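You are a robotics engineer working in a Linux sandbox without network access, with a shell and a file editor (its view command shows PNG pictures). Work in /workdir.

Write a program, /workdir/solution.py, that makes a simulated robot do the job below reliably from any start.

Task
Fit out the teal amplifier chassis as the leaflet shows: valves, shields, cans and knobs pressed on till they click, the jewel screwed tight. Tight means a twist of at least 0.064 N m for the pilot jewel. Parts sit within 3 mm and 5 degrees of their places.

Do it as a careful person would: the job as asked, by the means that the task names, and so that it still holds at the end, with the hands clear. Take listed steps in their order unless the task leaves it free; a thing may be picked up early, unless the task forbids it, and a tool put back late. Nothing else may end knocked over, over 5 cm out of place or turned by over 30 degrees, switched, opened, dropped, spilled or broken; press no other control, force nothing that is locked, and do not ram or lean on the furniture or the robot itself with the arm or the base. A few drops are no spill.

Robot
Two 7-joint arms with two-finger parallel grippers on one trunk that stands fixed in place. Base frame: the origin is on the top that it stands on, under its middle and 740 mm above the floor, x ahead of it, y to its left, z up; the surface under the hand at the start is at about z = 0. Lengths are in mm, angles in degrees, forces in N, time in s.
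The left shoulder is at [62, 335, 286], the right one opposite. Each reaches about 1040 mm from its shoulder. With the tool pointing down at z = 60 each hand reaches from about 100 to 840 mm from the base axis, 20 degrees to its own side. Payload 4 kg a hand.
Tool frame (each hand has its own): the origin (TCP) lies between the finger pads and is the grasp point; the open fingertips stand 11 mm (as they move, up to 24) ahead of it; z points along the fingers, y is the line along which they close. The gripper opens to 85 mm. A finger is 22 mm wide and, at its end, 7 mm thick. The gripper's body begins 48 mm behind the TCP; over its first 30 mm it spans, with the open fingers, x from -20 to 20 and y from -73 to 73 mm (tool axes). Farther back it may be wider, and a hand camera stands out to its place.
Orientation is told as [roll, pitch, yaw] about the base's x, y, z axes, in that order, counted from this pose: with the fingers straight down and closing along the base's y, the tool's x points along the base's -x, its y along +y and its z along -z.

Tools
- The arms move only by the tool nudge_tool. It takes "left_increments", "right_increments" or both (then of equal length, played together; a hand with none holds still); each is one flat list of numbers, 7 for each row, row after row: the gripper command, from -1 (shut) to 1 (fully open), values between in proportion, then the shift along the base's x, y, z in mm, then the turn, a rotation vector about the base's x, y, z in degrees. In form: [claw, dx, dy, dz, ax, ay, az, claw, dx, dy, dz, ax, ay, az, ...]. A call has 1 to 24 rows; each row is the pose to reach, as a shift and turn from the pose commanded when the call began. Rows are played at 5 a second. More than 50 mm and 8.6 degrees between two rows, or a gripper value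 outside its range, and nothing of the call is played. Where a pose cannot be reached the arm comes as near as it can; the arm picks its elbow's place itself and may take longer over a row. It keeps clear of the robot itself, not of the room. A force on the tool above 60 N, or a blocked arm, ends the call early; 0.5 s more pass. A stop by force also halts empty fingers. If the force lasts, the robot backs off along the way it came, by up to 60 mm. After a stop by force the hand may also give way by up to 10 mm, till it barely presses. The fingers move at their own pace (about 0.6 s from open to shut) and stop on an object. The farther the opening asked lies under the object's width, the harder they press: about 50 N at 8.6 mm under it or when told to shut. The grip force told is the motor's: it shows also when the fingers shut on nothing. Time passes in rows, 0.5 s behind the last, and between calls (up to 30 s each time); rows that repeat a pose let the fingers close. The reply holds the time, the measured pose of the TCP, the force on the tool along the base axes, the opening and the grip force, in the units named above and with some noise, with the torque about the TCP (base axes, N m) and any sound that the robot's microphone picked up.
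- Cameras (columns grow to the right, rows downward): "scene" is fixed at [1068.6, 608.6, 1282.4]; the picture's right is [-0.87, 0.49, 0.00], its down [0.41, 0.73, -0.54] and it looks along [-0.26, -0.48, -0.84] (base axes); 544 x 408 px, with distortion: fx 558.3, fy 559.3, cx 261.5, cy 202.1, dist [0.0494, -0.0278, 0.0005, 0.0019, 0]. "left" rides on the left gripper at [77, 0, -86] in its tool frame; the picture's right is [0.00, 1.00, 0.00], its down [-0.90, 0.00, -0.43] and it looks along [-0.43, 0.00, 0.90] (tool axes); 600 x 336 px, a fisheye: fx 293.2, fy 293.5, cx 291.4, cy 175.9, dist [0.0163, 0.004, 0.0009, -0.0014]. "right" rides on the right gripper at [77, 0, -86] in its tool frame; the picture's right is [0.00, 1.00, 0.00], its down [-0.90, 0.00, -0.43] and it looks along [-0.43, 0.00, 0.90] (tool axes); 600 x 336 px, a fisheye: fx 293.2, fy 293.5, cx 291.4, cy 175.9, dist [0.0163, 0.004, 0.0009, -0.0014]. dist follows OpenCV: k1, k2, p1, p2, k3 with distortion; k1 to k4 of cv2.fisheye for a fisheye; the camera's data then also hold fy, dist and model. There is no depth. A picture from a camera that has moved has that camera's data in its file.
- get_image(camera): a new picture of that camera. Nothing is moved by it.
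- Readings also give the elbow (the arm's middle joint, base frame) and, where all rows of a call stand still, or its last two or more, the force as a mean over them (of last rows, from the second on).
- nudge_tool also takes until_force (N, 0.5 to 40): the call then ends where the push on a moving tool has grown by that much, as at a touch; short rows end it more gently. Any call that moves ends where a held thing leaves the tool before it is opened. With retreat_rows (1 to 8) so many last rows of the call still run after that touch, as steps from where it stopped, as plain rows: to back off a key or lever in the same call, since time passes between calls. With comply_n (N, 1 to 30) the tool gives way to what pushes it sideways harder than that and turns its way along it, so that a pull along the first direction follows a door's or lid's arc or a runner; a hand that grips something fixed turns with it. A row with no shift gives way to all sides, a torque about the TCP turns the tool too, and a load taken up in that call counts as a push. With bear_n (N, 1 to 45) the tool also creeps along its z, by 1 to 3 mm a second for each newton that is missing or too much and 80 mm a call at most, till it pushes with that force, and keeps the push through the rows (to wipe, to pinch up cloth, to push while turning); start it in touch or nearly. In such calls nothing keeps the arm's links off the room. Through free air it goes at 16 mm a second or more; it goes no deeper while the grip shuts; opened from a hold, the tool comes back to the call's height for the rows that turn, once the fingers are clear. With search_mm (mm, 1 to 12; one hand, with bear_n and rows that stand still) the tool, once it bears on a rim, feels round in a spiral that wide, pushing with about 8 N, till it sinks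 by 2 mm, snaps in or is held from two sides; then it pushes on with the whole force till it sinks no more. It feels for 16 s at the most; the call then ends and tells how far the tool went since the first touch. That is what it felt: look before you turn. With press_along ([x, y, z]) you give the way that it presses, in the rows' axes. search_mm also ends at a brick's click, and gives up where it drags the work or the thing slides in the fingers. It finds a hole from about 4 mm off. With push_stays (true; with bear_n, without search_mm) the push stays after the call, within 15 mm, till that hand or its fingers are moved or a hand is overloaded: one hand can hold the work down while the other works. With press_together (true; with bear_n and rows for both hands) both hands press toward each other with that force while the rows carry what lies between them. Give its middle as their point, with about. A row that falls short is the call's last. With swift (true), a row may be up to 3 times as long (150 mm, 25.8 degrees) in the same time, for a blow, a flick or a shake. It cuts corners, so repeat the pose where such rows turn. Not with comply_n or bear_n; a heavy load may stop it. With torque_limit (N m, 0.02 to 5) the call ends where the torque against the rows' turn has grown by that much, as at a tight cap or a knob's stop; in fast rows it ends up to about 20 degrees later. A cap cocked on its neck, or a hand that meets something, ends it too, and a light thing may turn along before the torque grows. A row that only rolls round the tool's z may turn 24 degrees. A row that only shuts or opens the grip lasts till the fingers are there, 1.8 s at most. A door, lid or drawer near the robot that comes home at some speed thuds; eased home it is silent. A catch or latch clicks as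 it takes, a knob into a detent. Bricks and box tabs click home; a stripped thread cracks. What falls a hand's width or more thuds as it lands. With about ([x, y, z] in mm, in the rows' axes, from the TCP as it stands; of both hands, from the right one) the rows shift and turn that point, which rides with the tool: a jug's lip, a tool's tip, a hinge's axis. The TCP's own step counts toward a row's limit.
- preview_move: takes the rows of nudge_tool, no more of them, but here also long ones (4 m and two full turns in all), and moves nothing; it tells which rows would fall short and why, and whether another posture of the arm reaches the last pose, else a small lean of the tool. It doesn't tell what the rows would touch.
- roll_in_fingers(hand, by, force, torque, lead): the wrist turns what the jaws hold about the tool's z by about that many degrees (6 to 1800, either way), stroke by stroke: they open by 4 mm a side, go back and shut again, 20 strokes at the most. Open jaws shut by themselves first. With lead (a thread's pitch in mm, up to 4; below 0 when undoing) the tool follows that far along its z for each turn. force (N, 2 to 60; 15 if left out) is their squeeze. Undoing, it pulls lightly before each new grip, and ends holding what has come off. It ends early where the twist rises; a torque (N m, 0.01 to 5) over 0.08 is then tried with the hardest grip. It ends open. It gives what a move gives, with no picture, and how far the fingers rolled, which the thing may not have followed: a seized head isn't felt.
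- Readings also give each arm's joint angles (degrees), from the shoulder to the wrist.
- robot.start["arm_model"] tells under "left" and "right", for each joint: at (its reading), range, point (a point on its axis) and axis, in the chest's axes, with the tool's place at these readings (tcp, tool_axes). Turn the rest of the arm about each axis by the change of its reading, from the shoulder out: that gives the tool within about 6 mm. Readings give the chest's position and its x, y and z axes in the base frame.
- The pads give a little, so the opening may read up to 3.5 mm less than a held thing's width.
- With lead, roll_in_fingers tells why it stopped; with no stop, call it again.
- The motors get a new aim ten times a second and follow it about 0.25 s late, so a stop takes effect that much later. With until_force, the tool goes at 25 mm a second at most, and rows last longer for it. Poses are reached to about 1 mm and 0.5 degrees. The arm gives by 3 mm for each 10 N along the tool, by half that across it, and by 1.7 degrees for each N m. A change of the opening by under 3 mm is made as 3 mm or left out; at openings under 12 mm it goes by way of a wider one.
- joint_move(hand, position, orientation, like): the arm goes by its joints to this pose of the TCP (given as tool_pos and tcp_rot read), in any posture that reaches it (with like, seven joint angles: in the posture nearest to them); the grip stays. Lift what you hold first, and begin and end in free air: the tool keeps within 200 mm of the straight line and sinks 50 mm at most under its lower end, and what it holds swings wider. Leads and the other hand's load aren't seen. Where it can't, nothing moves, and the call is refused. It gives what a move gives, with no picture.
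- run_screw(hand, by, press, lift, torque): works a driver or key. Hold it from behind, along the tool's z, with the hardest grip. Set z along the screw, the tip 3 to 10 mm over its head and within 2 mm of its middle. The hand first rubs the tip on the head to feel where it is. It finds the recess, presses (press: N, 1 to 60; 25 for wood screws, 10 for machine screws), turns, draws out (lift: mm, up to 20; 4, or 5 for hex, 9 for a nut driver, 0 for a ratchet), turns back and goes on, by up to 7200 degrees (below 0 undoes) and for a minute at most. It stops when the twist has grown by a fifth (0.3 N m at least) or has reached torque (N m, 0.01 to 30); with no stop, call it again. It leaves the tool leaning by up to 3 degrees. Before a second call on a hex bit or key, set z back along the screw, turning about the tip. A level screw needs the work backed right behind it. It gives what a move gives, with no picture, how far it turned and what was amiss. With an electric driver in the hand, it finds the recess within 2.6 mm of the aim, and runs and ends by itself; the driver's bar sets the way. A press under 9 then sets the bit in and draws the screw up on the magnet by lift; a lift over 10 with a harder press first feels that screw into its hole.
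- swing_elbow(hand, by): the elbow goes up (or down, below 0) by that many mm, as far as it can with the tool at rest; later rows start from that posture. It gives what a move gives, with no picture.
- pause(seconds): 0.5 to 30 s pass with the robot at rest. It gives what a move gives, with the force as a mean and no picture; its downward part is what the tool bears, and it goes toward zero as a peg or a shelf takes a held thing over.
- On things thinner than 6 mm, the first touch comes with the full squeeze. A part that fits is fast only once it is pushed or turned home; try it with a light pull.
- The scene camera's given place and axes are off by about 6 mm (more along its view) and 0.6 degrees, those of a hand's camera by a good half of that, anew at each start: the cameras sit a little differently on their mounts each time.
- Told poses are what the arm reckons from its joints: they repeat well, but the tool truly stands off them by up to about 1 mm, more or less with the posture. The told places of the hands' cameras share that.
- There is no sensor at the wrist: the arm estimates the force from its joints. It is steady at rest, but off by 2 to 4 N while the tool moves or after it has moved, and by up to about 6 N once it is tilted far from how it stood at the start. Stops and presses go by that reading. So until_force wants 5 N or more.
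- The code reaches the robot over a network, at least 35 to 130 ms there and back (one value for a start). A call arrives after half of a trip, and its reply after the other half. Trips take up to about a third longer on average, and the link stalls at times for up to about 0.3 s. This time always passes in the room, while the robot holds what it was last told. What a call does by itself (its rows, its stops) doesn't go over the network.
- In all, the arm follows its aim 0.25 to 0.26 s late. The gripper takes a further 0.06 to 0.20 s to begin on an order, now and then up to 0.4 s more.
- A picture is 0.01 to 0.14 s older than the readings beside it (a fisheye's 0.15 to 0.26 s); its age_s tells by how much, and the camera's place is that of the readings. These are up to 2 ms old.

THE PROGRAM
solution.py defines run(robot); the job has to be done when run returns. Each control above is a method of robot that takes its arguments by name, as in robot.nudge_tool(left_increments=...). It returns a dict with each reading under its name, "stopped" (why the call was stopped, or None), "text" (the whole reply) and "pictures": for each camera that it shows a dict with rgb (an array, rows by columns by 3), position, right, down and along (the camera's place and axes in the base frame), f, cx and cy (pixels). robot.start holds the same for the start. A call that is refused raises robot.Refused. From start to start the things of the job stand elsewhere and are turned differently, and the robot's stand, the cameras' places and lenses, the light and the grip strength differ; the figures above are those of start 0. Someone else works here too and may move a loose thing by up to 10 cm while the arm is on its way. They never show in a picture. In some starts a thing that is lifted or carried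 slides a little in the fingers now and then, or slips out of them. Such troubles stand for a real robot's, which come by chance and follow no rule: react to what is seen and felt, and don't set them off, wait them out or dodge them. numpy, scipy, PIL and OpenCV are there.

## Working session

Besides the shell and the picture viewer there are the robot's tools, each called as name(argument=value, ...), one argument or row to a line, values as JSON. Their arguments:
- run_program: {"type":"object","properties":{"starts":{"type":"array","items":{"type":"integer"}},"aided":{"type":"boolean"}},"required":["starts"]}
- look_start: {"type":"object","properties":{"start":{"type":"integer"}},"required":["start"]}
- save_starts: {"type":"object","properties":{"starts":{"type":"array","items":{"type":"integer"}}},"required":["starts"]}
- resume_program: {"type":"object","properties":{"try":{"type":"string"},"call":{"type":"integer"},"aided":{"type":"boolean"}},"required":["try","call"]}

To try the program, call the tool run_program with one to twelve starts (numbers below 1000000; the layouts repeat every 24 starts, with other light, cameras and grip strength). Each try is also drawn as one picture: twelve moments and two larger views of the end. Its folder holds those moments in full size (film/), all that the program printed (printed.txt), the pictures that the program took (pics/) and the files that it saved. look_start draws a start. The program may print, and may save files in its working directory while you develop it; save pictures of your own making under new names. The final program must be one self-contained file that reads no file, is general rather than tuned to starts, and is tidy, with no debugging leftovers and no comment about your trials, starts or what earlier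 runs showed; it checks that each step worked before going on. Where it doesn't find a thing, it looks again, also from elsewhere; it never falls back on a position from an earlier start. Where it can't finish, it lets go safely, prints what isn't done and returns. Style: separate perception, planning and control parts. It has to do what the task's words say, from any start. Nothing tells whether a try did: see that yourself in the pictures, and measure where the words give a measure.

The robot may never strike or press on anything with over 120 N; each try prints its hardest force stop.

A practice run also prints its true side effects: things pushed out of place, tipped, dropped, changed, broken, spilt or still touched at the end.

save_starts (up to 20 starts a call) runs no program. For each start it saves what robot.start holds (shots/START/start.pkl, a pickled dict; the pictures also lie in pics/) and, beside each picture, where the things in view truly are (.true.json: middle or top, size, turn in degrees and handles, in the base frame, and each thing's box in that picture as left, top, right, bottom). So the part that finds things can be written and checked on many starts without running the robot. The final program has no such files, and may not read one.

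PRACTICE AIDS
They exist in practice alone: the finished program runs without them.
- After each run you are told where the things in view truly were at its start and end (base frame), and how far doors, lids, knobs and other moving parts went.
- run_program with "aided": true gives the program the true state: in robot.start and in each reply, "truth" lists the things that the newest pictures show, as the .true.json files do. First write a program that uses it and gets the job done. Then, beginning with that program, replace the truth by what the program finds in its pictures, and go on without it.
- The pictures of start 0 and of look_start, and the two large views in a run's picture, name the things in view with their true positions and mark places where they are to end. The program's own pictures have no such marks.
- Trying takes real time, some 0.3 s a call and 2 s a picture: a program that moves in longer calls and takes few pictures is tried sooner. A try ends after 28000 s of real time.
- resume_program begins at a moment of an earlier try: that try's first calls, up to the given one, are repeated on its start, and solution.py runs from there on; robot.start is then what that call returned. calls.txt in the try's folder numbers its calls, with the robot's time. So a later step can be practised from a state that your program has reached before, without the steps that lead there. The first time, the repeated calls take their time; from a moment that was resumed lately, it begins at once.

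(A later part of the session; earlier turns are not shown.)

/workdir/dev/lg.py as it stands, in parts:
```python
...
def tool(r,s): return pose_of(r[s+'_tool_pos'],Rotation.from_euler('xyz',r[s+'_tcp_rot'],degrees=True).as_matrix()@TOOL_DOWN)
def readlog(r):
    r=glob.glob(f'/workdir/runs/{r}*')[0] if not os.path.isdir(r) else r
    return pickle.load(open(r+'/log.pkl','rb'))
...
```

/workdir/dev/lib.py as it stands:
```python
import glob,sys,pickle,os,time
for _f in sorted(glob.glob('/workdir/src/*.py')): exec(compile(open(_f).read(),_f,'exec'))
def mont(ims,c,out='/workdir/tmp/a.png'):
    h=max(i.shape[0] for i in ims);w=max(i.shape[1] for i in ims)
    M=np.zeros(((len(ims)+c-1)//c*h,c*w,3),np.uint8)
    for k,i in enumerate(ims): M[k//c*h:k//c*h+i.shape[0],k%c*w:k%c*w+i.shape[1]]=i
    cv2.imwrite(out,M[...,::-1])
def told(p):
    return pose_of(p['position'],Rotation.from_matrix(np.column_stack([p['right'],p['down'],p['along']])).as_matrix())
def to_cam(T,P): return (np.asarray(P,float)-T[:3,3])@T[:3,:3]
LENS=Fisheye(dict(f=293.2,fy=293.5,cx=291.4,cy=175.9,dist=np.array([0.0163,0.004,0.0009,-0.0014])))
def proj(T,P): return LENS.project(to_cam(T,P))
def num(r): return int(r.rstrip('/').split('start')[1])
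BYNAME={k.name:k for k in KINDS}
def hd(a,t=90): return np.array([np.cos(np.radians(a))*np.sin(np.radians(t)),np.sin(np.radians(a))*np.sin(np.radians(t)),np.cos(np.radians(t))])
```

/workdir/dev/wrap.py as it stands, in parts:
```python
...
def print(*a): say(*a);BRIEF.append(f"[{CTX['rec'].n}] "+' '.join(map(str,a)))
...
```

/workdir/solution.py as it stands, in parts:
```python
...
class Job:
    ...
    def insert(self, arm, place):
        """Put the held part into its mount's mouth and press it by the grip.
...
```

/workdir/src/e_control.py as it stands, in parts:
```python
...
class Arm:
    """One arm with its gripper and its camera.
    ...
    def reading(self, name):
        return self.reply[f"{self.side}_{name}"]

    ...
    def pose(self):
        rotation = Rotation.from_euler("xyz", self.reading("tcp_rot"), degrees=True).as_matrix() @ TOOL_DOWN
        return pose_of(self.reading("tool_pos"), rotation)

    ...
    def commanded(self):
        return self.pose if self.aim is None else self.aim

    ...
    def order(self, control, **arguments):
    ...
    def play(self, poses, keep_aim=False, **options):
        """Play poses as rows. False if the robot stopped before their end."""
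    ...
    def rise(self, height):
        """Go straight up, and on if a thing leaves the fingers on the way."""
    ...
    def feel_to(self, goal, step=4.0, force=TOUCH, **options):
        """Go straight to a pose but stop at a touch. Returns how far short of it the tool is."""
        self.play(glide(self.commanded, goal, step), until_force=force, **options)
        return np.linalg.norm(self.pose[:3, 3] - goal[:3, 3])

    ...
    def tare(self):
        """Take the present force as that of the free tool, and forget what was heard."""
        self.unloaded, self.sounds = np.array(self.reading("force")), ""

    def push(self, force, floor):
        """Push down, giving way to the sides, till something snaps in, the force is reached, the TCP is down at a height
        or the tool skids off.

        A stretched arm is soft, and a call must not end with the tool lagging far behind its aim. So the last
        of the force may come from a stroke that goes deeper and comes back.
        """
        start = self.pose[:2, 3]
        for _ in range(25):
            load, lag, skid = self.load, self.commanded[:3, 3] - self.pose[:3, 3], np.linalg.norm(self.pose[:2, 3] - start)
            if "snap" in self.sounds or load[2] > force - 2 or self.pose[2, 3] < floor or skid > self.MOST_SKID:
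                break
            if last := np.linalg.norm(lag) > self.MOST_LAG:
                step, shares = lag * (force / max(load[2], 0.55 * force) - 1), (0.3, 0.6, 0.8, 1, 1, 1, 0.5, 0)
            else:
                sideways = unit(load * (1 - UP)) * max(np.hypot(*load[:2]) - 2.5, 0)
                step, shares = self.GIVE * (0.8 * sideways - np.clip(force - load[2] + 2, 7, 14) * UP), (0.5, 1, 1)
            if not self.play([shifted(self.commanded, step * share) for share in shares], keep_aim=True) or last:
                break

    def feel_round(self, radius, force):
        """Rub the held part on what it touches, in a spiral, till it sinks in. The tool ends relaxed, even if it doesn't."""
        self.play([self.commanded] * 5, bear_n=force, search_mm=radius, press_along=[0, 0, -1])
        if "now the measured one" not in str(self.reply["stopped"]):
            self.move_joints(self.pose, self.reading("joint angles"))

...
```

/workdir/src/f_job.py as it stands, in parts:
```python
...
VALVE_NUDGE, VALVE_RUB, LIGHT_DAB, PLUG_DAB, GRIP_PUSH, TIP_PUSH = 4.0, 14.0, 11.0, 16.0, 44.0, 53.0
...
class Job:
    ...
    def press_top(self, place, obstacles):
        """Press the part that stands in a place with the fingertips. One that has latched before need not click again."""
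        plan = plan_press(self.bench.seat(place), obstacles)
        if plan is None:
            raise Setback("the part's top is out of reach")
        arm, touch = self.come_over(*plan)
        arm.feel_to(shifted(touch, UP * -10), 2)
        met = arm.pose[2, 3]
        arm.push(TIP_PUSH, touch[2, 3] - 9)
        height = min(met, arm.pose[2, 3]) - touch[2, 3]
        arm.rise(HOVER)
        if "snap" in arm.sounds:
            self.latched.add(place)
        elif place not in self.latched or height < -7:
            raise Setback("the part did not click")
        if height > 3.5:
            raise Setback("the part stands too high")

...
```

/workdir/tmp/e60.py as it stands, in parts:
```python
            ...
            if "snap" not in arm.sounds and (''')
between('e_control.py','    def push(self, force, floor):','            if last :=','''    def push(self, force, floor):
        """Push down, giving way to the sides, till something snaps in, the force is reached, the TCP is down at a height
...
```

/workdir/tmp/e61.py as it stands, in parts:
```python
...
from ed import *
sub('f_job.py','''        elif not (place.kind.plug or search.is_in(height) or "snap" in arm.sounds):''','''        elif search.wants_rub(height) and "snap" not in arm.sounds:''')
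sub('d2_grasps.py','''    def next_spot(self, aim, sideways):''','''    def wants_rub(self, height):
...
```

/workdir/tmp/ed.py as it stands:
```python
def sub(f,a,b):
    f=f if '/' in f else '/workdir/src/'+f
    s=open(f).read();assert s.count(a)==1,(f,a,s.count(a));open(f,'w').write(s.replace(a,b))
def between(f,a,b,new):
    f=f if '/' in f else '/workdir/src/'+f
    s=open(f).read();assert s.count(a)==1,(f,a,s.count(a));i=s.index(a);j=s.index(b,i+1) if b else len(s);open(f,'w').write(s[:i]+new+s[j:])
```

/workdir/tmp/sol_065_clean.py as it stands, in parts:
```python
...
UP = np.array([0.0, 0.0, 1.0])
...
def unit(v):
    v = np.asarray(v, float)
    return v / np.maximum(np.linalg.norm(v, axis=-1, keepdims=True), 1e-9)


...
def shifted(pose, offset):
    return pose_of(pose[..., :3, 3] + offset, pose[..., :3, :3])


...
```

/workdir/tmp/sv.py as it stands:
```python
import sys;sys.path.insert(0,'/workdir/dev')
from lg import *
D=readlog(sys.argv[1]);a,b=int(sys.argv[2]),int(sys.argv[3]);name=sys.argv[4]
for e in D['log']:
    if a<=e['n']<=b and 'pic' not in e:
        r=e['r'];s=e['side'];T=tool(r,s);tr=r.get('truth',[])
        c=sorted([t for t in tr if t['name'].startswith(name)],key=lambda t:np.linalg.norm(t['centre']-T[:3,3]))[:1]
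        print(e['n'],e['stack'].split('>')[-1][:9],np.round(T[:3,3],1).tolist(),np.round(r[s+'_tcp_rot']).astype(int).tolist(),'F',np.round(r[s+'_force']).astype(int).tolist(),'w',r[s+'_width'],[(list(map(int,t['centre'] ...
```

```bash
cd /workdir && grep -n -A62 "^class MouthSearch" solution.py; grep -n -B2 -A22 "^LEAFLET_STEPS" solution.py
```

```text
1167:class MouthSearch:
1168-    """The dabs of a part's foot on its mount, and where to dab next. Heights are counted from the seat.
1169-
1170-    A socket draws a plug in from some way off, but may let it sink only a little before the catch. So a plug that
1171-    lies a little low and does not click is dabbed aside once, to feel how high the rim is. A shield that is far off is nudged
1172-    toward the mouth by the valve inside it.
1173-    """
1174-
1175-    OFFSETS = grid_of(np.arange(-6, 6.1, 0.25), repeat=2)
1176-
1177-    def __init__(self, place):
1178-        self.place, self.dabs, self.nudges = place, [], []
1179-        self.reach = 1.0 if place.kind is CAN else 1.6 if place.kind.plug else 0.8
1180-
1181-    @property
1182-    def rim(self):
1183-        felt = max((height for _, _, height in self.dabs[-4:]), default=-np.inf)
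1184-        if self.place.kind.plug and len(self.dabs) > 1:
1185-            return min(felt, self.place.rim + 4)
1186-        return np.clip(felt, self.place.rim, self.place.rim + 4)
1187-
1188-    @property
1189-    def clearance(self):
1190-        return max(self.rim, self.place.rim) + 4
1191-
1192-    def is_low(self, height):
1193-        return height < self.rim - 1.8
1194-
1195-    def is_in(self, height):
1196-        if self.place.kind.plug:
1197-            return height < self.rim - (0.45 * (self.place.rim - 3) if len(self.dabs) > 1 else 5.5)
1198-        return height < self.rim - 0.45 * self.place.rim
1199-
1200-    def wants_rub(self, height):
1201-        """Whether a part without a plug may still stand on the rim. A shield forced from there would tilt its valve."""
1202-        return not (self.place.kind.plug or self.is_in(height + 1.6 * (self.place.kind is SHIELD)))
1203-
1204-    def next_spot(self, aim, sideways):
1205-        if len(self.dabs) == 1 and self.is_low(self.dabs[0][2]):
1206-            return aim + 4.5 * unit(sideways)
1207-        spots, chance = aim + self.OFFSETS, (1 + np.sum(self.OFFSETS ** 2, axis=1) / 5) ** -3
1208-        for tried, ended, height in self.dabs:
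1209-            away = np.linalg.norm(spots - np.array([tried, ended])[:, None], axis=-1) / self.reach
1210-            chance *= 1 + 1e4 * np.exp(-8 * away[1] ** 2) if self.is_in(height) else 1 - 0.95 * np.exp(-away.min(axis=0) ** 4)
1211-        for tried, direction in self.nudges:
1212-            chance *= np.where((spots - tried) @ direction > 1, 1, 0.05)
1213-        return spots[np.argmax(chance)]
1214-
1215-
1216-@dataclass
1217-class Move:
1218-    """One arm takes a part by a grasp and carries it to a goal: its seat on the chassis, or a stop on the board."""
1219-    merit: float
1220-    side: str
1221-    part: Body
1222-    grasp: np.ndarray
1223-    goal: Body
1224-    final: bool
1225-
1226-
1227-def hover_for(kind):
1228-    """How high over its seat a part is clear of what it goes on."""
1229-    return 66.0 if kind is SHIELD else 22.0
234-
235-SMALL_XY = ((0, 2), (62, 2), (124, 2))
236:LEAFLET_STEPS = (
237-    (Place(RECTIFIER, BIG_SOCKET, (-56, 66), 58),) + tuple(Place(POWER_VALVE, BIG_SOCKET, (x, 66), 58) for x in (12, 80)),
238-    tuple(Place(SMALL_VALVE, SMALL_SOCKET, xy, 58) for xy in SMALL_XY),
239-    tuple(Place(SHIELD, SMALL_SOCKET, xy, 57) for xy in SMALL_XY),
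240-    tuple(Place(CAN, BIG_SOCKET, (x, -4), 58) for x in (-140, -72)),
241-    (Place(JEWEL, STUD, (-140, -66), 59.5),) + tuple(Place(KNOB, SHAFT, (x, -62), 60) for x in (-50, 12, 74, 136)),
242-)
243-PLACES = tuple(itertools.chain(*LEAFLET_STEPS))
244-MOUNTS = {place.xy: standing(place.mount, (*place.xy, MOUNT_FOOT[place.mount])) for place in PLACES}
245-
246-# The board in its own frame: half its size and the rings that it carries.
247-BOARD_HALF = (158.0, 380.0, 6.0)
248-BOARD_RINGS = [standing(BIG_RING if y < 0 or (x, y) == (-115, 260) else SMALL_RING, (x, y, BOARD_TOP))
249-               for x in (-115, -40) for y in (-335, -260, 260, 335)]
250-LEAFLET_HALF, LEAFLET_LEAN = (6.0, 211.0, 148.5), 27.0
251-# A test lead's cable lies flat on the table, but rises toward each plug within a box of this half size.
252-LEAD_THICKNESS, LEAD_RISE_HALF = 4.0, (27.0, 8.0, 10.0)
253-
254-FULL_OPENING = 85.0
255-PAD_LENGTH = 37.5
256-PAD_HALF_WIDTH = 11.0
257-CAMERA_IN_TOOL = pose_of([77, 0, -86], np.array([[0, 1, 0], [-0.9029, 0, -0.4298], [-0.4298, 0, 0.9029]]).T)
258-
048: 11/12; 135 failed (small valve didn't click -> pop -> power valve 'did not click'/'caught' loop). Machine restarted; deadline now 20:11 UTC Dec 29
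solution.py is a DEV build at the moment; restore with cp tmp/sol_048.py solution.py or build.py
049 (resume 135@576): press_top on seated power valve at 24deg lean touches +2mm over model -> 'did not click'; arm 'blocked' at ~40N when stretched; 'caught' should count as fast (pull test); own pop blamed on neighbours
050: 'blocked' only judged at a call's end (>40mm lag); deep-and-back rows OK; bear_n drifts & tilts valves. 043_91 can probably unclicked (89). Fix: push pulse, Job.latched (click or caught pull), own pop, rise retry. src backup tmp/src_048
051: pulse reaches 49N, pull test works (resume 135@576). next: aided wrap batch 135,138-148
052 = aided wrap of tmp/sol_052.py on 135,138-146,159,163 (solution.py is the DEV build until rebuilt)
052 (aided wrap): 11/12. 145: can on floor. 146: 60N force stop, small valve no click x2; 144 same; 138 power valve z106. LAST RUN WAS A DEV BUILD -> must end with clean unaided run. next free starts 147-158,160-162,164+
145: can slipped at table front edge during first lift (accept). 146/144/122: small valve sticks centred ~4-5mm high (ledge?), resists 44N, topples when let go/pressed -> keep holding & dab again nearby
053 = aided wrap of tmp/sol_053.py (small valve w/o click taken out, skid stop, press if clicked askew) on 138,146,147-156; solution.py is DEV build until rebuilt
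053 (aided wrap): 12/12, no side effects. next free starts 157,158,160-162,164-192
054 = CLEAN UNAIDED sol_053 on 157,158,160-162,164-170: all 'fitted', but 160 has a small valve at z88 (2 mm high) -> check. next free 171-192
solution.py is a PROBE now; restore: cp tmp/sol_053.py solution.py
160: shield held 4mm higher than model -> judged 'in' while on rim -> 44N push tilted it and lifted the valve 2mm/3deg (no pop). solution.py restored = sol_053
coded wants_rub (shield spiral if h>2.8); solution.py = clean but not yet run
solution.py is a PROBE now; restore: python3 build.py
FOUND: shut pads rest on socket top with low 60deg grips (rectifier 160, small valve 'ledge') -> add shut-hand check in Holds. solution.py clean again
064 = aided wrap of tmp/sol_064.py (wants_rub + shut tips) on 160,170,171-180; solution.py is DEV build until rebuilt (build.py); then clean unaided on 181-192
```

```bash
cd /workdir && python3 tmp/sv.py 064_start170 376 394 "valve shield" | cut -c1-200; grep -n -B8 -A16 "did not click" runs/064_start177/trace.txt | cut -c1-230 | head -60
```

```text
377 dab [682.2, 98.1, 101.6] [0, 60, 106] F [1, -1, 2] w 26.8 [([688, 77, 99], 1)]  
378 dab [682.0, 98.2, 98.7] [0, 60, 105] F [1, 0, 1] w 26.8 [([688, 77, 96], 1)]  
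379 dab [682.2, 98.2, 95.2] [0, 60, 105] F [2, -2, 1] w 26.8 [([688, 77, 92], 1)]  
380 dab [682.2, 97.8, 92.3] [0, 60, 105] F [2, -3, 3] w 26.8 [([688, 77, 89], 1)]  
381 dab [682.0, 97.7, 92.0] [-1, 60, 104] F [0, -2, 8] w 26.8 [([688, 77, 89], 0)]  
382 dab [682.1, 97.7, 92.0] [-1, 60, 104] F [0, -2, 9] w 26.8 [([688, 77, 89], 1)]  
383 dab [682.0, 97.7, 92.1] [-1, 60, 104] F [3, -3, 3] w 26.8 [([688, 77, 89], 1)]  
384 insert [682.1, 97.8, 91.9] [-1, 61, 104] F [1, -2, 8] w 26.8 [([688, 77, 89], 1)]  
385 insert [682.1, 97.6, 91.8] [-2, 61, 103] F [0, 0, 14] w 26.8 [([688, 77, 89], 0)]  
386 insert [682.4, 97.5, 91.6] [-2, 61, 103] F [-2, 1, 19] w 26.8 [([688, 76, 89], 0)]  
387 insert [682.5, 97.4, 91.3] [-2, 62, 102] F [-3, 0, 24] w 26.8 [([688, 76, 89], 0)]  
388 insert [682.7, 96.6, 90.2] [-3, 62, 102] F [-2, 0, 28] w 26.8 [([688, 76, 89], 2)]  
389 insert [682.7, 95.9, 86.7] [-3, 62, 102] F [-2, 0, 29] w 26.8 [([688, 75, 88], 3)]  
390 insert [682.1, 96.9, 78.5] [-2, 62, 102] F [-1, 0, 20] w 25.6 [([687, 77, 89], 1)]  
391 insert [681.9, 96.9, 78.7] [-2, 62, 102] F [0, -1, 2] w 25.6 [([687, 77, 89], 1)]  
392 let_go [681.9, 96.9, 78.6] [-2, 62, 102] F [0, -1, 1] w 39.2 [([688, 77, 89], 0)]  
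393 let_go [682.5, 96.9, 124.0] [-2, 62, 102] F [3, -2, -2] w 39.2 [([688, 77, 89], 0)]  
394 travel [694.7, 79.8, 166.2] [0, -8, 15] F [0, -1, 1] w 39.2 [([688, 77, 89], 0)]  
48-[449 t928] PICK left valve shield [715.0, 241.0, 25.0] err [-1.6, 1.9, 0.5] tilt 90/90 sure 2.0 lean 60 grip 30 merit 9.1 -> SEAT
49-[461 t952]   held err [-1.3, -0.0, 1.1] tilt 0/1 
50-[461 t952]   refit True [0.0, 0.2] 1.4
51-[463 t955]   held err [-1.3, 0.2, 1.3] tilt 0/1 
52-[480 t982]   pushes 3 [62.9,2.1,65.7]@9/4 spiral[61.4,-0.0,59.3] [65.0,0.6,49.2]@28/3
53-[481 t983]   FASTEN valve shield (62, 2) top 119
54-[483 t986]   refit True [-0.0, 0.1] 1.4
55-[495 t1004]   pushes 1 144.4@32/6
56:[497 t1007] valve shield: the part did not click
57-[497 t1007]   RECOVER [('right', None, 'heard: snap')]
58-[499 t1010]   FASTEN valve shield (62, 2) top 119
59-[501 t1013]   refit True [0.0, 0.1] 1.4
60-[513 t1031]   pushes 1 145.2@33/5
61:[515 t1034] valve shield: the part did not click
62-[515 t1034]   RECOVER [('right', None, 'heard: snap')]
63-[526 t1059] PICK right valve shield [762.0, 23.0, 88.0] err [1.1, -0.3, -2.0] tilt 0/6 sure 3.0 lean 30 grip 30 merit 9.9 -> SEAT
64-[534 t1076]   held err [1.6, 0.6, -1.8] tilt 0/5 
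65-[534 t1076]   refit True [0.1, -0.2] 1.5
66-[536 t1078]   held err [1.8, -0.2, -1.8] tilt 0/5 
67-[538 t1083] valve shield: something is in the part's way
68-[538 t1083]   RECOVER []
69-[540 t1088]   held err [1.0, 0.4, -1.5] tilt 1/6 
70-[552 t1117] PICK left valve shield [653.0, 183.0, 43.0] err [-1.6, 2.3, -0.0] tilt 0/0 sure 3.6 lean 30 grip 30 merit 13.2 -> SEAT
71-[562 t1144]   held err [-1.4, 0.1, -0.3] tilt 0/0 
72-[562 t1144]   refit True [-0.0, -0.0] 1.4
73-[564 t1146]   held err [-1.4, 0.2, -0.1] tilt 0/0 
74-[579 t1168]   pushes 3 [0.3,1.5,64.7]@10/3 spiral[0.4,0.3,58.3] [1.9,0.9,56.1]@32/6S
75-[587 t1183] PICK left valve shield [657.0, -240.0, 25.0] err [-1.2, 3.1, 0.5] tilt 90/90 sure 1.5 lean 30 grip 60 merit 4.2 -> SEAT
76-[599 t1211]   held err [-2.6, 0.6, 1.8] tilt 0/2 
77-[599 t1211]   refit True [0.1, -0.0] 1.4
```

```bash
cd /workdir && python3 tmp/sv.py 064_start170 397 409 "valve shield" | cut -c1-200; grep -A8 "PICK.*valve shield" runs/064_start170/trace.txt | grep pushes; python3 tmp/sv.py 064_start177 474 497 "valve shield" | cut -c1-200;  grep -A8 "PICK.*valve shield" runs/064_start177/trace.txt | grep pushes
```

```text
397 come_over [695.0, 78.3, 166.4] [0, -8, 15] F [-1, -1, 2] w 16.4 [([688, 77, 89], 0)]  
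398 press_top [695.6, 79.9, 145.3] [0, -8, 15] F [1, 0, 2] w 16.4 [([688, 77, 89], 1)]  in row 1 the force on the tool
399 press_top [695.5, 79.4, 145.3] [0, -8, 15] F [0, 1, 6] w 16.4 [([688, 77, 89], 1)]  
400 press_top [696.4, 79.2, 145.0] [0, -8, 15] F [0, 2, 12] w 16.4 [([689, 77, 89], 2)]  
401 press_top [697.1, 79.3, 144.9] [0, -9, 15] F [0, 2, 15] w 16.4 [([689, 77, 89], 3)]  
402 press_top [698.1, 79.7, 144.5] [0, -9, 15] F [-1, 3, 20] w 16.4 [([689, 77, 89], 4)]  
403 press_top [699.3, 80.0, 144.6] [-1, -9, 15] F [-1, 3, 24] w 16.4 [([690, 77, 89], 5)]  
404 press_top [699.3, 80.1, 144.5] [-1, -9, 15] F [-2, 4, 30] w 16.7 [([690, 77, 89], 5)]  
405 press_top [699.7, 80.3, 144.5] [-1, -9, 15] F [-2, 3, 35] w 16.7 [([690, 77, 89], 6)]  
406 press_top [700.1, 80.6, 144.4] [-1, -9, 15] F [-4, 4, 40] w 16.7 [([690, 77, 89], 6)]  
407 press_top [700.6, 81.3, 144.4] [-1, -9, 15] F [-3, 5, 38] w 14.8 [([691, 77, 89], 7)]  
408 press_top [699.6, 80.3, 145.8] [-1, -9, 15] F [1, 0, 3] w 16.4 [([690, 77, 90], 5)]  in row 3the held thing left th
409 press_top [699.7, 79.9, 190.5] [-1, -9, 15] F [-1, -1, 1] w 16.4 [([688, 77, 90], 3)]  
[392 t810]   pushes 2 [-0.4,2.4,59.4]@10/2 [-0.7,3.9,46.5]@20/4
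[407 t835]   pushes 1 144.4@36/7
[495 t1005]   pushes 2 [61.8,2.9,57.3]@10/2 [62.2,3.1,51.7]@23/6S
[575 t1189]   pushes 3 [124.2,2.3,65.1]@10/4 spiral[124.5,3.3,58.5] [124.7,2.9,56.7]@22/6S
[634 t1325]   pushes 3 [0.1,1.6,63.9]@10/4 spiral[-0.2,2.6,57.7] [-0.9,3.0,56.0]@16/3S
474 insert [744.8, 18.4, 99.5] [-2, -33, 31] F [-5, 4, 21] w 26.8 [([758, 25, 89], 1)]  
475 insert [745.1, 18.5, 99.2] [-2, -33, 31] F [-6, 5, 25] w 26.8 [([759, 25, 89], 1)]  
476 insert [745.3, 18.9, 97.8] [-2, -34, 31] F [-4, 5, 28] w 26.8 [([759, 25, 89], 2)]  
477 insert [745.3, 19.0, 94.1] [-3, -34, 32] F [-2, 4, 28] w 26.8 [([759, 25, 89], 2)]  
478 insert [745.3, 18.9, 89.9] [-3, -34, 32] F [-2, 3, 28] w 26.8 [([759, 25, 89], 2)]  
479 insert [745.1, 19.0, 90.9] [-3, -34, 32] F [0, 0, 1] w 26.8 [([758, 25, 89], 2)]  
480 let_go [745.2, 18.3, 89.6] [-3, -34, 32] F [1, 0, -1] w 35.1 [([758, 24, 89], 0)]  
481 let_go [745.7, 19.0, 134.5] [-3, -34, 32] F [0, 0, -1] w 35.1 [([758, 24, 89], 0)]  
482 travel [757.2, 25.9, 168.2] [0, -24, 0] F [0, 1, 0] w 35.1 [([758, 24, 89], 0)]  
484 come_over [755.7, 26.7, 167.0] [0, -24, 0] F [0, 2, 0] w 35.1 [([758, 24, 89], 0)]  
485 come_over [755.8, 26.7, 166.9] [0, -24, 0] F [0, 2, 0] w 16.4 [([758, 24, 89], 0)]  
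486 press_top [757.3, 27.0, 145.2] [0, -24, 0] F [0, -1, 1] w 16.4 [([759, 24, 89], 1)]  in row 1 the force on the tool
487 press_top [757.4, 26.6, 144.9] [0, -24, 0] F [-1, 0, 4] w 16.4 [([759, 24, 89], 1)]  
488 press_top [757.9, 26.6, 145.0] [0, -24, 0] F [-2, 0, 8] w 16.4 [([759, 24, 89], 2)]  
489 press_top [759.0, 26.5, 145.0] [0, -25, 0] F [-3, 2, 14] w 16.4 [([760, 24, 89], 3)]  
490 press_top [759.3, 26.3, 144.8] [0, -25, 0] F [-2, 2, 17] w 16.4 [([760, 24, 89], 3)]  
491 press_top [760.6, 26.1, 144.2] [0, -25, 0] F [-3, 2, 20] w 16.4 [([761, 24, 89], 5)]  
492 press_top [761.0, 26.0, 144.2] [0, -25, 0] F [-4, 3, 24] w 16.9 [([761, 24, 89], 5)]  
493 press_top [761.2, 26.1, 144.3] [0, -26, 0] F [-4, 3, 28] w 16.9 [([761, 24, 89], 6)]  
494 press_top [761.7, 26.1, 144.4] [0, -26, 0] F [-5, 4, 32] w 16.9 [([762, 24, 89], 6)]  
495 press_top [762.0, 26.6, 144.4] [0, -26, 0] F [-5, 4, 31] w 15.1 [([762, 24, 89], 6)]  
496 press_top [761.9, 26.8, 145.4] [0, -26, 0] F [-2, 3, 3] w 17.2 [([761, 24, 90], 6)]  in row 3the held thing left th
497 press_top [761.8, 26.4, 190.6] [0, -26, 0] F [2, 1, 0] w 16.9 [([760, 24, 90], 4)]  
[419 t848]   pushes 2 [124.5,1.2,58.3]@10/4 [125.6,1.3,56.9]@18/9S
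[480 t982]   pushes 3 [62.9,2.1,65.7]@9/4 spiral[61.4,-0.0,59.3] [65.0,0.6,49.2]@28/3
[495 t1004]   pushes 1 144.4@32/6
[579 t1168]   pushes 3 [0.3,1.5,64.7]@10/3 spiral[0.4,0.3,58.3] [1.9,0.9,56.1]@32/6S
[611 t1231]   pushes 3 [63.1,2.2,67.8]@11/2 spiral[60.7,1.1,61.0] [63.9,-0.6,59.1]@17/1S
```

```bash
cd /workdir && cat > tmp/tp.py <<'E'
import sys;sys.path.insert(0,'/workdir/dev')
from lg import *
import re
for r in sorted(sum((glob.glob(f'/workdir/runs/{x}_*') for x in sys.argv[1:]),[])):
    if not os.path.exists(r+'/log.pkl'): continue
    L=[e for e in readlog(r)['log'] if 'pic' not in e]
    i=0
    while i<len(L):
        if L[i]['stack'].split('>')[-1].startswith('press_top'):
            j=i
            while j<len(L) and L[j]['stack'].split('>')[-1].startswith('press_top'): j+=1
            S=L[i:j];s=S[0]['side'];P=np.array([tool(e['r'],s)[:3,3] for e in S])
            F=np.array([e['r'][s+'_force'] for e in S])
            tr=[min((t for t in e['r'].get('truth',[]) if t['name']!='small valve' and 'chassis' not in t['name']),key=lambda t:np.linalg.norm((t['centre']-P[0])[:2]),default=None) for e in S]
            k=int(np.argmax(F[:,2]))
            print(r[-12:],S[0]['n'],tr[0] and tr[0]['name'],'at',P[0].round().astype(int).tolist(),'drift',(P[k]-P[0]).round(1).tolist(),'F',F[k].round().astype(int).tolist(),'tilt',[t and t.get('tilt') for t in (tr[0],tr[k],tr[-1])],'z',[t and int(t['centre'][2]) for t in (tr[0],tr[-1])],'SNAP'*any('snap' in e['r']['text'] for e in S),'STOP'*any('60' in (e['r']['stopped'] or '') for e in S))
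            i=j
        else: i+=1
E
python3 tmp/tp.py 043 046 052 053 064 2>&1 | cut -c1-200; grep -n -A24 "^def plan_press" solution.py
```

```text
043_start101 450 power valve at [608, -133, 135] drift [3.6, 0.0, -1.2] F [-8, -1, 53] tilt [2, 1, 1] z [105, 105]  
043_start101 505 valve shield at [604, -9, 144] drift [0.8, -0.2, -1.4] F [-6, -6, 39] tilt [0, 1, 0] z [89, 88] SNAP 
/043_start91 802 capacitor can at [721, 20, 144] drift [1.5, -1.1, -0.7] F [-8, 4, 38] tilt [1, 4, 0] z [89, 89]  
/043_start91 820 capacitor can at [721, 20, 144] drift [1.9, -2.0, -0.5] F [-8, 3, 36] tilt [0, 4, 0] z [89, 89]  
/043_start92 508 valve shield at [537, -63, 144] drift [1.5, 0.3, -1.4] F [-6, -3, 40] tilt [0, 2, 0] z [89, 88] SNAP 
/043_start92 524 valve shield at [531, -126, 143] drift [-0.2, -0.4, -0.4] F [-5, -2, 58] tilt [0, 0, 0] z [88, 88]  
/043_start97 419 valve shield at [503, -103, 144] drift [1.6, 0.6, -1.6] F [-5, -2, 34] tilt [0, 2, 0] z [89, 88] SNAP 
046_start102 542 capacitor can at [619, -130, 142] drift [0.0, -0.2, -1.4] F [-5, -2, 25] tilt [0, 0, 0] z [89, 88] SNAP 
046_start103 526 valve shield at [614, 122, 143] drift [0.0, 0.0, -1.5] F [-9, 4, 32] tilt [0, 1, 0] z [89, 88] SNAP 
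046_start103 604 valve shield at [614, 184, 144] drift [1.0, 0.1, -1.6] F [-11, 4, 33] tilt [0, 1, 0] z [89, 88] SNAP 
046_start103 791 capacitor can at [620, -12, 142] drift [0.1, 0.4, -1.4] F [-8, -4, 34] tilt [0, 0, 0] z [89, 88] SNAP 
046_start109 602 capacitor can at [541, 55, 143] drift [-0.2, -0.6, -1.2] F [-7, -4, 35] tilt [0, 0, 0] z [89, 88] SNAP 
046_start115 453 valve shield at [521, 34, 144] drift [1.5, 0.7, -1.5] F [-2, -6, 31] tilt [0, 2, 0] z [89, 88] SNAP 
046_start122 624 power valve at [565, 81, 124] drift [-0.1, 0.4, 45.4] F [0, 0, 0] tilt [0, 0, 0] z [105, 105]  
046_start122 632 power valve at [565, 81, 123] drift [0.1, -0.4, 45.7] F [-1, 0, 0] tilt [0, 0, 0] z [105, 105]  
046_start122 707 valve shield at [696, 79, 146] drift [2.2, 0.5, -1.9] F [-6, 4, 33] tilt [0, 2, 0] z [89, 88] SNAP 
046_start124 570 capacitor can at [563, 66, 142] drift [0.1, 0.5, -1.4] F [-7, -5, 28] tilt [0, 0, 0] z [89, 88] SNAP 
052_start140 477 valve shield at [537, -62, 144] drift [1.2, 0.4, -1.3] F [-6, -4, 34] tilt [0, 1, 0] z [89, 88] SNAP 
052_start144 483 power valve at [579, 26, 124] drift [0.0, 0.0, 0.0] F [-1, 0, 1] tilt [0, 0, 0] z [105, 105]  
052_start144 491 power valve at [579, 25, 124] drift [0.0, 0.0, 0.0] F [0, 0, 0] tilt [0, 0, 0] z [105, 105]  
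052_start145 435 valve shield at [504, -103, 144] drift [1.0, 0.2, -1.7] F [-4, -5, 34] tilt [0, 2, 0] z [89, 88] SNAP 
052_start146 381 power valve at [566, 82, 140] drift [1.9, 9.9, -3.9] F [3, 9, 25] tilt [0, 0, 0] z [105, 105]  STOP
052_start146 398 power valve at [564, 82, 123] drift [0.0, 0.0, 0.0] F [1, 0, 4] tilt [0, 0, 0] z [105, 105]  
053_start138 746 capacitor can at [621, -62, 142] drift [0.0, -0.3, -1.3] F [-7, -5, 22] tilt [0, 0, 0] z [89, 88] SNAP 
053_start149 446 valve shield at [604, -8, 144] drift [0.9, -0.3, -1.6] F [-8, -5, 39] tilt [0, 1, 0] z [89, 88] SNAP 
053_start149 598 valve shield at [609, -132, 144] drift [0.9, 1.3, -1.2] F [-10, -1, 37] tilt [0, 2, 0] z [89, 88] SNAP 
053_start150 558 capacitor can at [619, -131, 143] drift [-0.4, -0.2, -1.3] F [-7, -2, 25] tilt [0, 0, 0] z [89, 88] SNAP 
053_start152 857 capacitor can at [620, -128, 143] drift [-1.6, 0.8, -1.5] F [-11, -3, 32] tilt [0, 0, 0] z [89, 88] SNAP 
053_start154 449 valve shield at [665, 19, 145] drift [5.0, -0.2, -1.0] F [-4, 4, 38] tilt [0, 6, 3] z [89, 90]  
053_start154 467 valve shield at [666, 19, 146] drift [3.9, 0.1, -1.4] F [-5, 4, 43] tilt [2, 6, 2] z [89, 89]  
064_start170 398 valve shield at [696, 80, 145] drift [4.5, 0.7, -0.9] F [-4, 4, 40] tilt [1, 6, 3] z [89, 90]  
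064_start170 416 valve shield at [694, 79, 146] drift [5.6, 2.8, -1.9] F [-4, 6, 42] tilt [2, 10, 4] z [89, 90]  
064_start173 432 valve shield at [604, -9, 144] drift [0.9, 0.0, -1.4] F [-9, -5, 37] tilt [0, 1, 0] z [89, 88] SNAP 
064_start174 644 capacitor can at [619, -131, 142] drift [0.0, -0.2, -1.5] F [-4, 2, 21] tilt [0, 0, 0] z [89, 88] SNAP 
064_start174 703 capacitor can at [620, -64, 142] drift [0.0, -0.4, -1.4] F [-6, 0, 42] tilt [0, 0, 0] z [89, 88] SNAP 
064_start176 607 valve shield at [613, 10, 144] drift [0.5, 0.4, -1.8] F [-9, -6, 36] tilt [0, 0, 0] z [89, 88] SNAP 
064_start177 486 valve shield at [757, 27, 145] drift [4.4, -0.9, -0.8] F [-5, 4, 32] tilt [1, 6, 4] z [89, 90]  
064_start177 504 valve shield at [756, 26, 146] drift [5.0, 0.6, -0.5] F [-4, 3, 33] tilt [3, 9, 6] z [90, 90]  
1135:def plan_press(part, obstacles):
1136-    """The arm, the tool pose and the opening with which the fingertips rest on a standing part's top, or None."""
1137-    opening, leans = 0.6 * part.kind.width, np.arange(-40, 41, 8)
1138-    heights, radii = np.transpose(part.kind.pieces[-1])
1139-    top = np.interp(-opening / 2, -radii, heights) if radii[-1] < opening / 2 else heights[-1]
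1140-    rotations = turn([0, 1, 0], leans) @ TOOL_DOWN
1141-    edges = np.column_stack([-np.sign(leans) * PAD_HALF_WIDTH, 0 * leans, np.full(len(leans), tip_ahead(opening))])
1142-    holds = Holds(part, pose_of(UP * (top - part.kind.length / 2) - dot(rotations, edges[:, None]), rotations), obstacles)
1143-    merit, side, grip = holds.link(holds)
1144-    return (side, holds.poses[side][grip], opening) if merit > -np.inf else None
1145-
1146-
1147-def plan_strokes(part, obstacles):
1148-    """How to screw a standing part: the arm, the tool pose at the start of each stroke and the stroke's angle, or None.
1149-
1150-    A leaning tool rolls about another axis than the part's, so its strokes are short.
1151-    """
1152-    spheres, options = hand_spheres(part.kind.width + 12), []
1153-    for lean, stroke in itertools.product(range(-21, 22, 3), (90, 60, 40, 24, 12)):
1154-        if stroke * lean ** 2 < 5500:
1155-            rotation = turn([0, 1, 0], lean) @ TOOL_DOWN
1156-            grip = pose_of(part.at(4 + abs(lean) / 6) - part.centre - rotation[:, 2] * tip_ahead(part.kind.width), rotation)
1157-            poses = part.frame @ ROLLS[:, None] @ grip @ pose_of(np.zeros(3), turn(UP, np.linspace(-stroke / 2, stroke / 2, 7)))
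1158-            gaps = obstacles.gap(poses, spheres[spheres[:, 3] > 4], 8).min(axis=1)
1159-            for side in SHOULDERS:
```

```bash
cd /workdir; ls -t dev | head -8; f=$(ls -t dev/x_*.py | head -1); echo $f; cat $f; cat build.py; cat tmp/ed.py
```

```text
x_160.py
x_look.py
x_hard.py
wrap.py
__pycache__
mktask.py
flip.py
ortho.py
dev/x_160.py
import pickle
def run(robot):
    s=robot.start
    if 'arm_model' not in s: s['arm_model']=pickle.load(open('/workdir/shots/15/start.pkl','rb'))['arm_model']
    a=Arm(robot,'left');a.opening=0
    def tell(w):
        r=a.reply
        print(w,np.round(a.pose[:3,3],1).tolist(),np.round(a.reading('force')).tolist(),str(r['stopped'])[:200],a.sounds,[(t["name"][:8],list(map(int,t["centre"])),t.get("tilt")) for t in r.get("truth",[]) if abs(t['centre'][0]-675)<9 and abs(t['centre'][1]-52)<9 and 'chassis' not in t['name']],[l[:230] for l in r['text'].splitlines() if 'touch' in l or 'felt' in l])
    for k in range(3):
        a.play([a.commanded]*5,bear_n=10,search_mm=2.5,press_along=[0,0,-1]);tell(f'spiral{k}')
        if "now the measured one" not in str(a.reply["stopped"]): a.move_joints(a.pose,a.reading("joint angles"))
        if k<2:
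            a.push(11,80);tell('dab')
    a.push(44,80);tell('push');a.relax();a.set_opening(38);a.rise(45);tell('end')
    a.rise(60);a.opening=85
    for shift in ((0,0,0),(-60,0,0),(0,-60,0)):
        g=pose_of(np.add((675,52,230),shift),turn(UP,-100)@TOOL_DOWN);a.follow([glide(a.pose,g)]);a.reply=robot.get_image(camera='left')|{k:v for k,v in a.reply.items() if k not in('truth','pictures')};tell('look')
"""build.py [extra files...]: concatenates src/*.py (and dev extras) into solution.py; -o other target"""
import sys,glob
args=sys.argv[1:];out='/workdir/solution.py'
if '-o' in args: i=args.index('-o');out=args[i+1];del args[i:i+2]
open(out,'w').write(''.join(open(f).read() for f in sorted(glob.glob('/workdir/src/*.py')))+''.join('\n'+open(f).read() for f in args))
def sub(f,a,b):
    f=f if '/' in f else '/workdir/src/'+f
    s=open(f).read();assert s.count(a)==1,(f,a,s.count(a));open(f,'w').write(s.replace(a,b))
def between(f,a,b,new):
    f=f if '/' in f else '/workdir/src/'+f
    s=open(f).read();assert s.count(a)==1,(f,a,s.count(a));i=s.index(a);j=s.index(b,i+1) if b else len(s);open(f,'w').write(s[:i]+new+s[j:])
```

```bash
cd /workdir && rm -rf tmp/src_064 && cp -r src tmp/src_064 && python3 - <<'E'
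import sys;sys.path.insert(0,'tmp')
from ed import *
between('e_control.py','    def push(self, force, floor):','    def feel_round(','''    def push(self, force, floor, steady=False):
        """Push down, giving way to the sides, till something snaps in, the force is reached, the TCP is down at a height
        or the tool skids off.

        A stretched arm is soft. It bends outward, which a steady push takes back, so as not to tilt what it presses on.
        And a call must not end with the tool lagging far behind its aim, so the last of the force may come from a stroke
        that goes deeper and comes back.
        """
        start = self.pose[:3, 3]
        for _ in range(25):
            load, lag, skid = self.load, self.commanded[:3, 3] - self.pose[:3, 3], (self.pose[:3, 3] - start) * (1 - UP)
            if "snap" in self.sounds or load[2] > force - 2 or self.pose[2, 3] < floor or np.linalg.norm(skid) > self.MOST_SKID:
                break
            if last := np.linalg.norm(lag) > self.MOST_LAG:
                step, shares = lag * (force / max(load[2], 0.55 * force) - 1), (0.3, 0.6, 0.8, 1, 1, 1, 0.5, 0)
            else:
                sideways = unit(load * (1 - UP)) * max(np.hypot(*load[:2]) - 2.5, 0)
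                step = self.GIVE * (0.8 * sideways - np.clip(force - load[2] + 2, 7, 14) * UP) - steady * skid
                shares = (0.5, 1, 1)
            if not self.play([shifted(self.commanded, step * share) for share in shares], keep_aim=True) or last:
                break

''')
sub('f_job.py','arm.push(TIP_PUSH, touch[2, 3] - 9)','arm.push(TIP_PUSH, touch[2, 3] - 9, steady=True)')
E
cat > dev/x_tip.py <<'E'
import pickle
def run(robot):
    s=robot.start
    if 'arm_model' not in s: s['arm_model']=pickle.load(open('/workdir/shots/15/start.pkl','rb'))['arm_model']
    side=min(('left','right'),key=lambda k:s[k+'_tool_pos'][2])
    a=Arm(robot,side);a.opening=16.2;P=a.pose[:3,3].copy();order=a.order
    def tell(w):
        r=a.reply
        print(w,np.round(a.pose[:3,3],1).tolist(),np.round(a.reading('force')).tolist(),str(r['stopped'])[:50],a.sounds,[(t["name"][:8],list(map(int,t["centre"])),t.get("tilt")) for t in r.get("truth",[]) if np.hypot(*(np.array(t['centre'])-P)[:2])<15 and 'chassis' not in t['name']])
    def told(c,**k):
        order(c,**k);tell('')
    a.order=told;a.tare()
    a.feel_to(shifted(a.pose,UP*-32),2)
    a.push(TIP_PUSH,a.pose[2,3]-9,steady=True);a.rise(45)
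E
python3 build.py dev/x_tip.py && awk 'length>130' src/e_control.py | wc -l
```

```text
0
```

resume_program(
  try="064_start170",
  call=397,
  aided=true,
)

```text
start 170: the program ran to its end; ended at 834 s after 10 calls; force stops 0; side effects: none; picture: runs/066_start170/film.png
truly, at the start (base frame, mm): valve amplifier chassis middle [687.0, 79.0, 62.0], turned 178.0 degrees; small valve middle [542.0, 397.0, 22.0], turned 145.0 degrees; small valve middle [675.0, 452.0, 10.0], turned -96.0 degrees; small valve middle [604.0, 260.0, 22.0], turned 40.0 degrees; valve shield middle [795.0, 428.0, 25.0], turned 83.0 degrees; valve shield middle [546.0, 496.0, 13.0], turned 145.0 degrees; valve shield middle [500.0, -288.0, 13.0], turned -147.0 degrees; power valve middle [755.0, -368.0, 18.0], turned -91.0 degrees; power valve middle [553.0, 263.0, 30.0], turned -29.0 degrees; rectifier valve middle [474.0, -108.0, 16.0], turned -37.0 degrees; capacitor can middle [807.0, -254.0, 28.0], turned 139.0 degrees; capacitor can middle [643.0, -235.0, 28.0], turned 109.0 degrees; control knob middle [543.0, -345.0, 12.0], turned -172.0 degrees; control knob middle [798.0, -133.0, 22.0], turned 47.0 degrees; control knob middle [670.0, 299.0, 22.0], turned 74.0 degrees; control knob middle [676.0, 350.0, 22.0], turned -77.0 degrees
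truly, at the end (base frame, mm): valve amplifier chassis middle [687.0, 79.0, 62.0], turned 178.0 degrees; small valve middle [625.0, 79.0, 86.0], turned 102.0 degrees; small valve middle [564.0, 84.0, 87.0], turned 89.0 degrees; small valve middle [688.0, 76.0, 86.0], turned 104.0 degrees; valve shield middle [796.0, 428.0, 25.0], turned 83.0 degrees; valve shield middle [687.0, 77.0, 88.0], turned 104.0 degrees; valve shield middle [500.0, -288.0, 13.0], turned -147.0 degrees; power valve middle [606.0, 15.0, 105.0], turned -124.0 degrees; power valve middle [674.0, 13.0, 105.0], turned -141.0 degrees; rectifier valve middle [742.0, 12.0, 98.0], turned -20.0 degrees; capacitor can middle [807.0, -254.0, 28.0], turned 139.0 degrees; capacitor can middle [643.0, -235.0, 28.0], turned 104.0 degrees; control knob middle [543.0, -345.0, 12.0], turned -172.0 degrees; control knob middle [798.0, -133.0, 22.0], turned 47.0 degrees; control knob middle [671.0, 299.0, 22.0], turned 74.0 degrees; control knob middle [676.0, 350.0, 22.0], turned -77.0 degrees
 [695.7, 78.7, 145.4] [1.0, 0.0, 1.0] stopped in row 16 (left hand): the force on the to  [('small va', [688, 76, 86], 1), ('valve sh', [688, 77, 89], 1)]
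 [695.9, 78.4, 145.2] [1.0, 0.0, 7.0] None  [('small va', [688, 76, 86], 1), ('valve sh', [688, 77, 89], 1)]
 [696.2, 78.6, 145.0] [-0.0, 0.0, 10.0] None  [('small va', [688, 76, 86], 1), ('valve sh', [688, 77, 89], 1)]
 [696.9, 78.7, 144.8] [0.0, 2.0, 16.0] None  [('small va', [688, 76, 86], 1), ('valve sh', [689, 77, 89], 2)]
 [696.4, 78.7, 144.7] [0.0, 2.0, 20.0] None  [('small va', [688, 76, 86], 1), ('valve sh', [688, 77, 89], 2)]
 [697.2, 78.4, 144.4] [0.0, 2.0, 24.0] None  [('small va', [688, 76, 86], 2), ('valve sh', [689, 77, 89], 3)]
 [696.4, 79.0, 144.2] [2.0, 1.0, 28.0] None  [('small va', [688, 76, 86], 2), ('valve sh', [688, 77, 89], 2)]
 [695.8, 78.8, 143.4] [-2.0, 2.0, 33.0] None heard: snap [('small va', [688, 76, 86], 2), ('valve sh', [688, 77, 88], 1)]
 [694.5, 78.7, 144.2] [0.0, -2.0, 3.0] None heard: snap [('small va', [688, 76, 86], 2), ('valve sh', [687, 77, 88], 0)]
 [694.0, 78.9, 188.4] [-1.0, -1.0, 1.0] None heard: snap [('small va', [688, 76, 86], 2), ('valve sh', [687, 77, 88], 0)]
```

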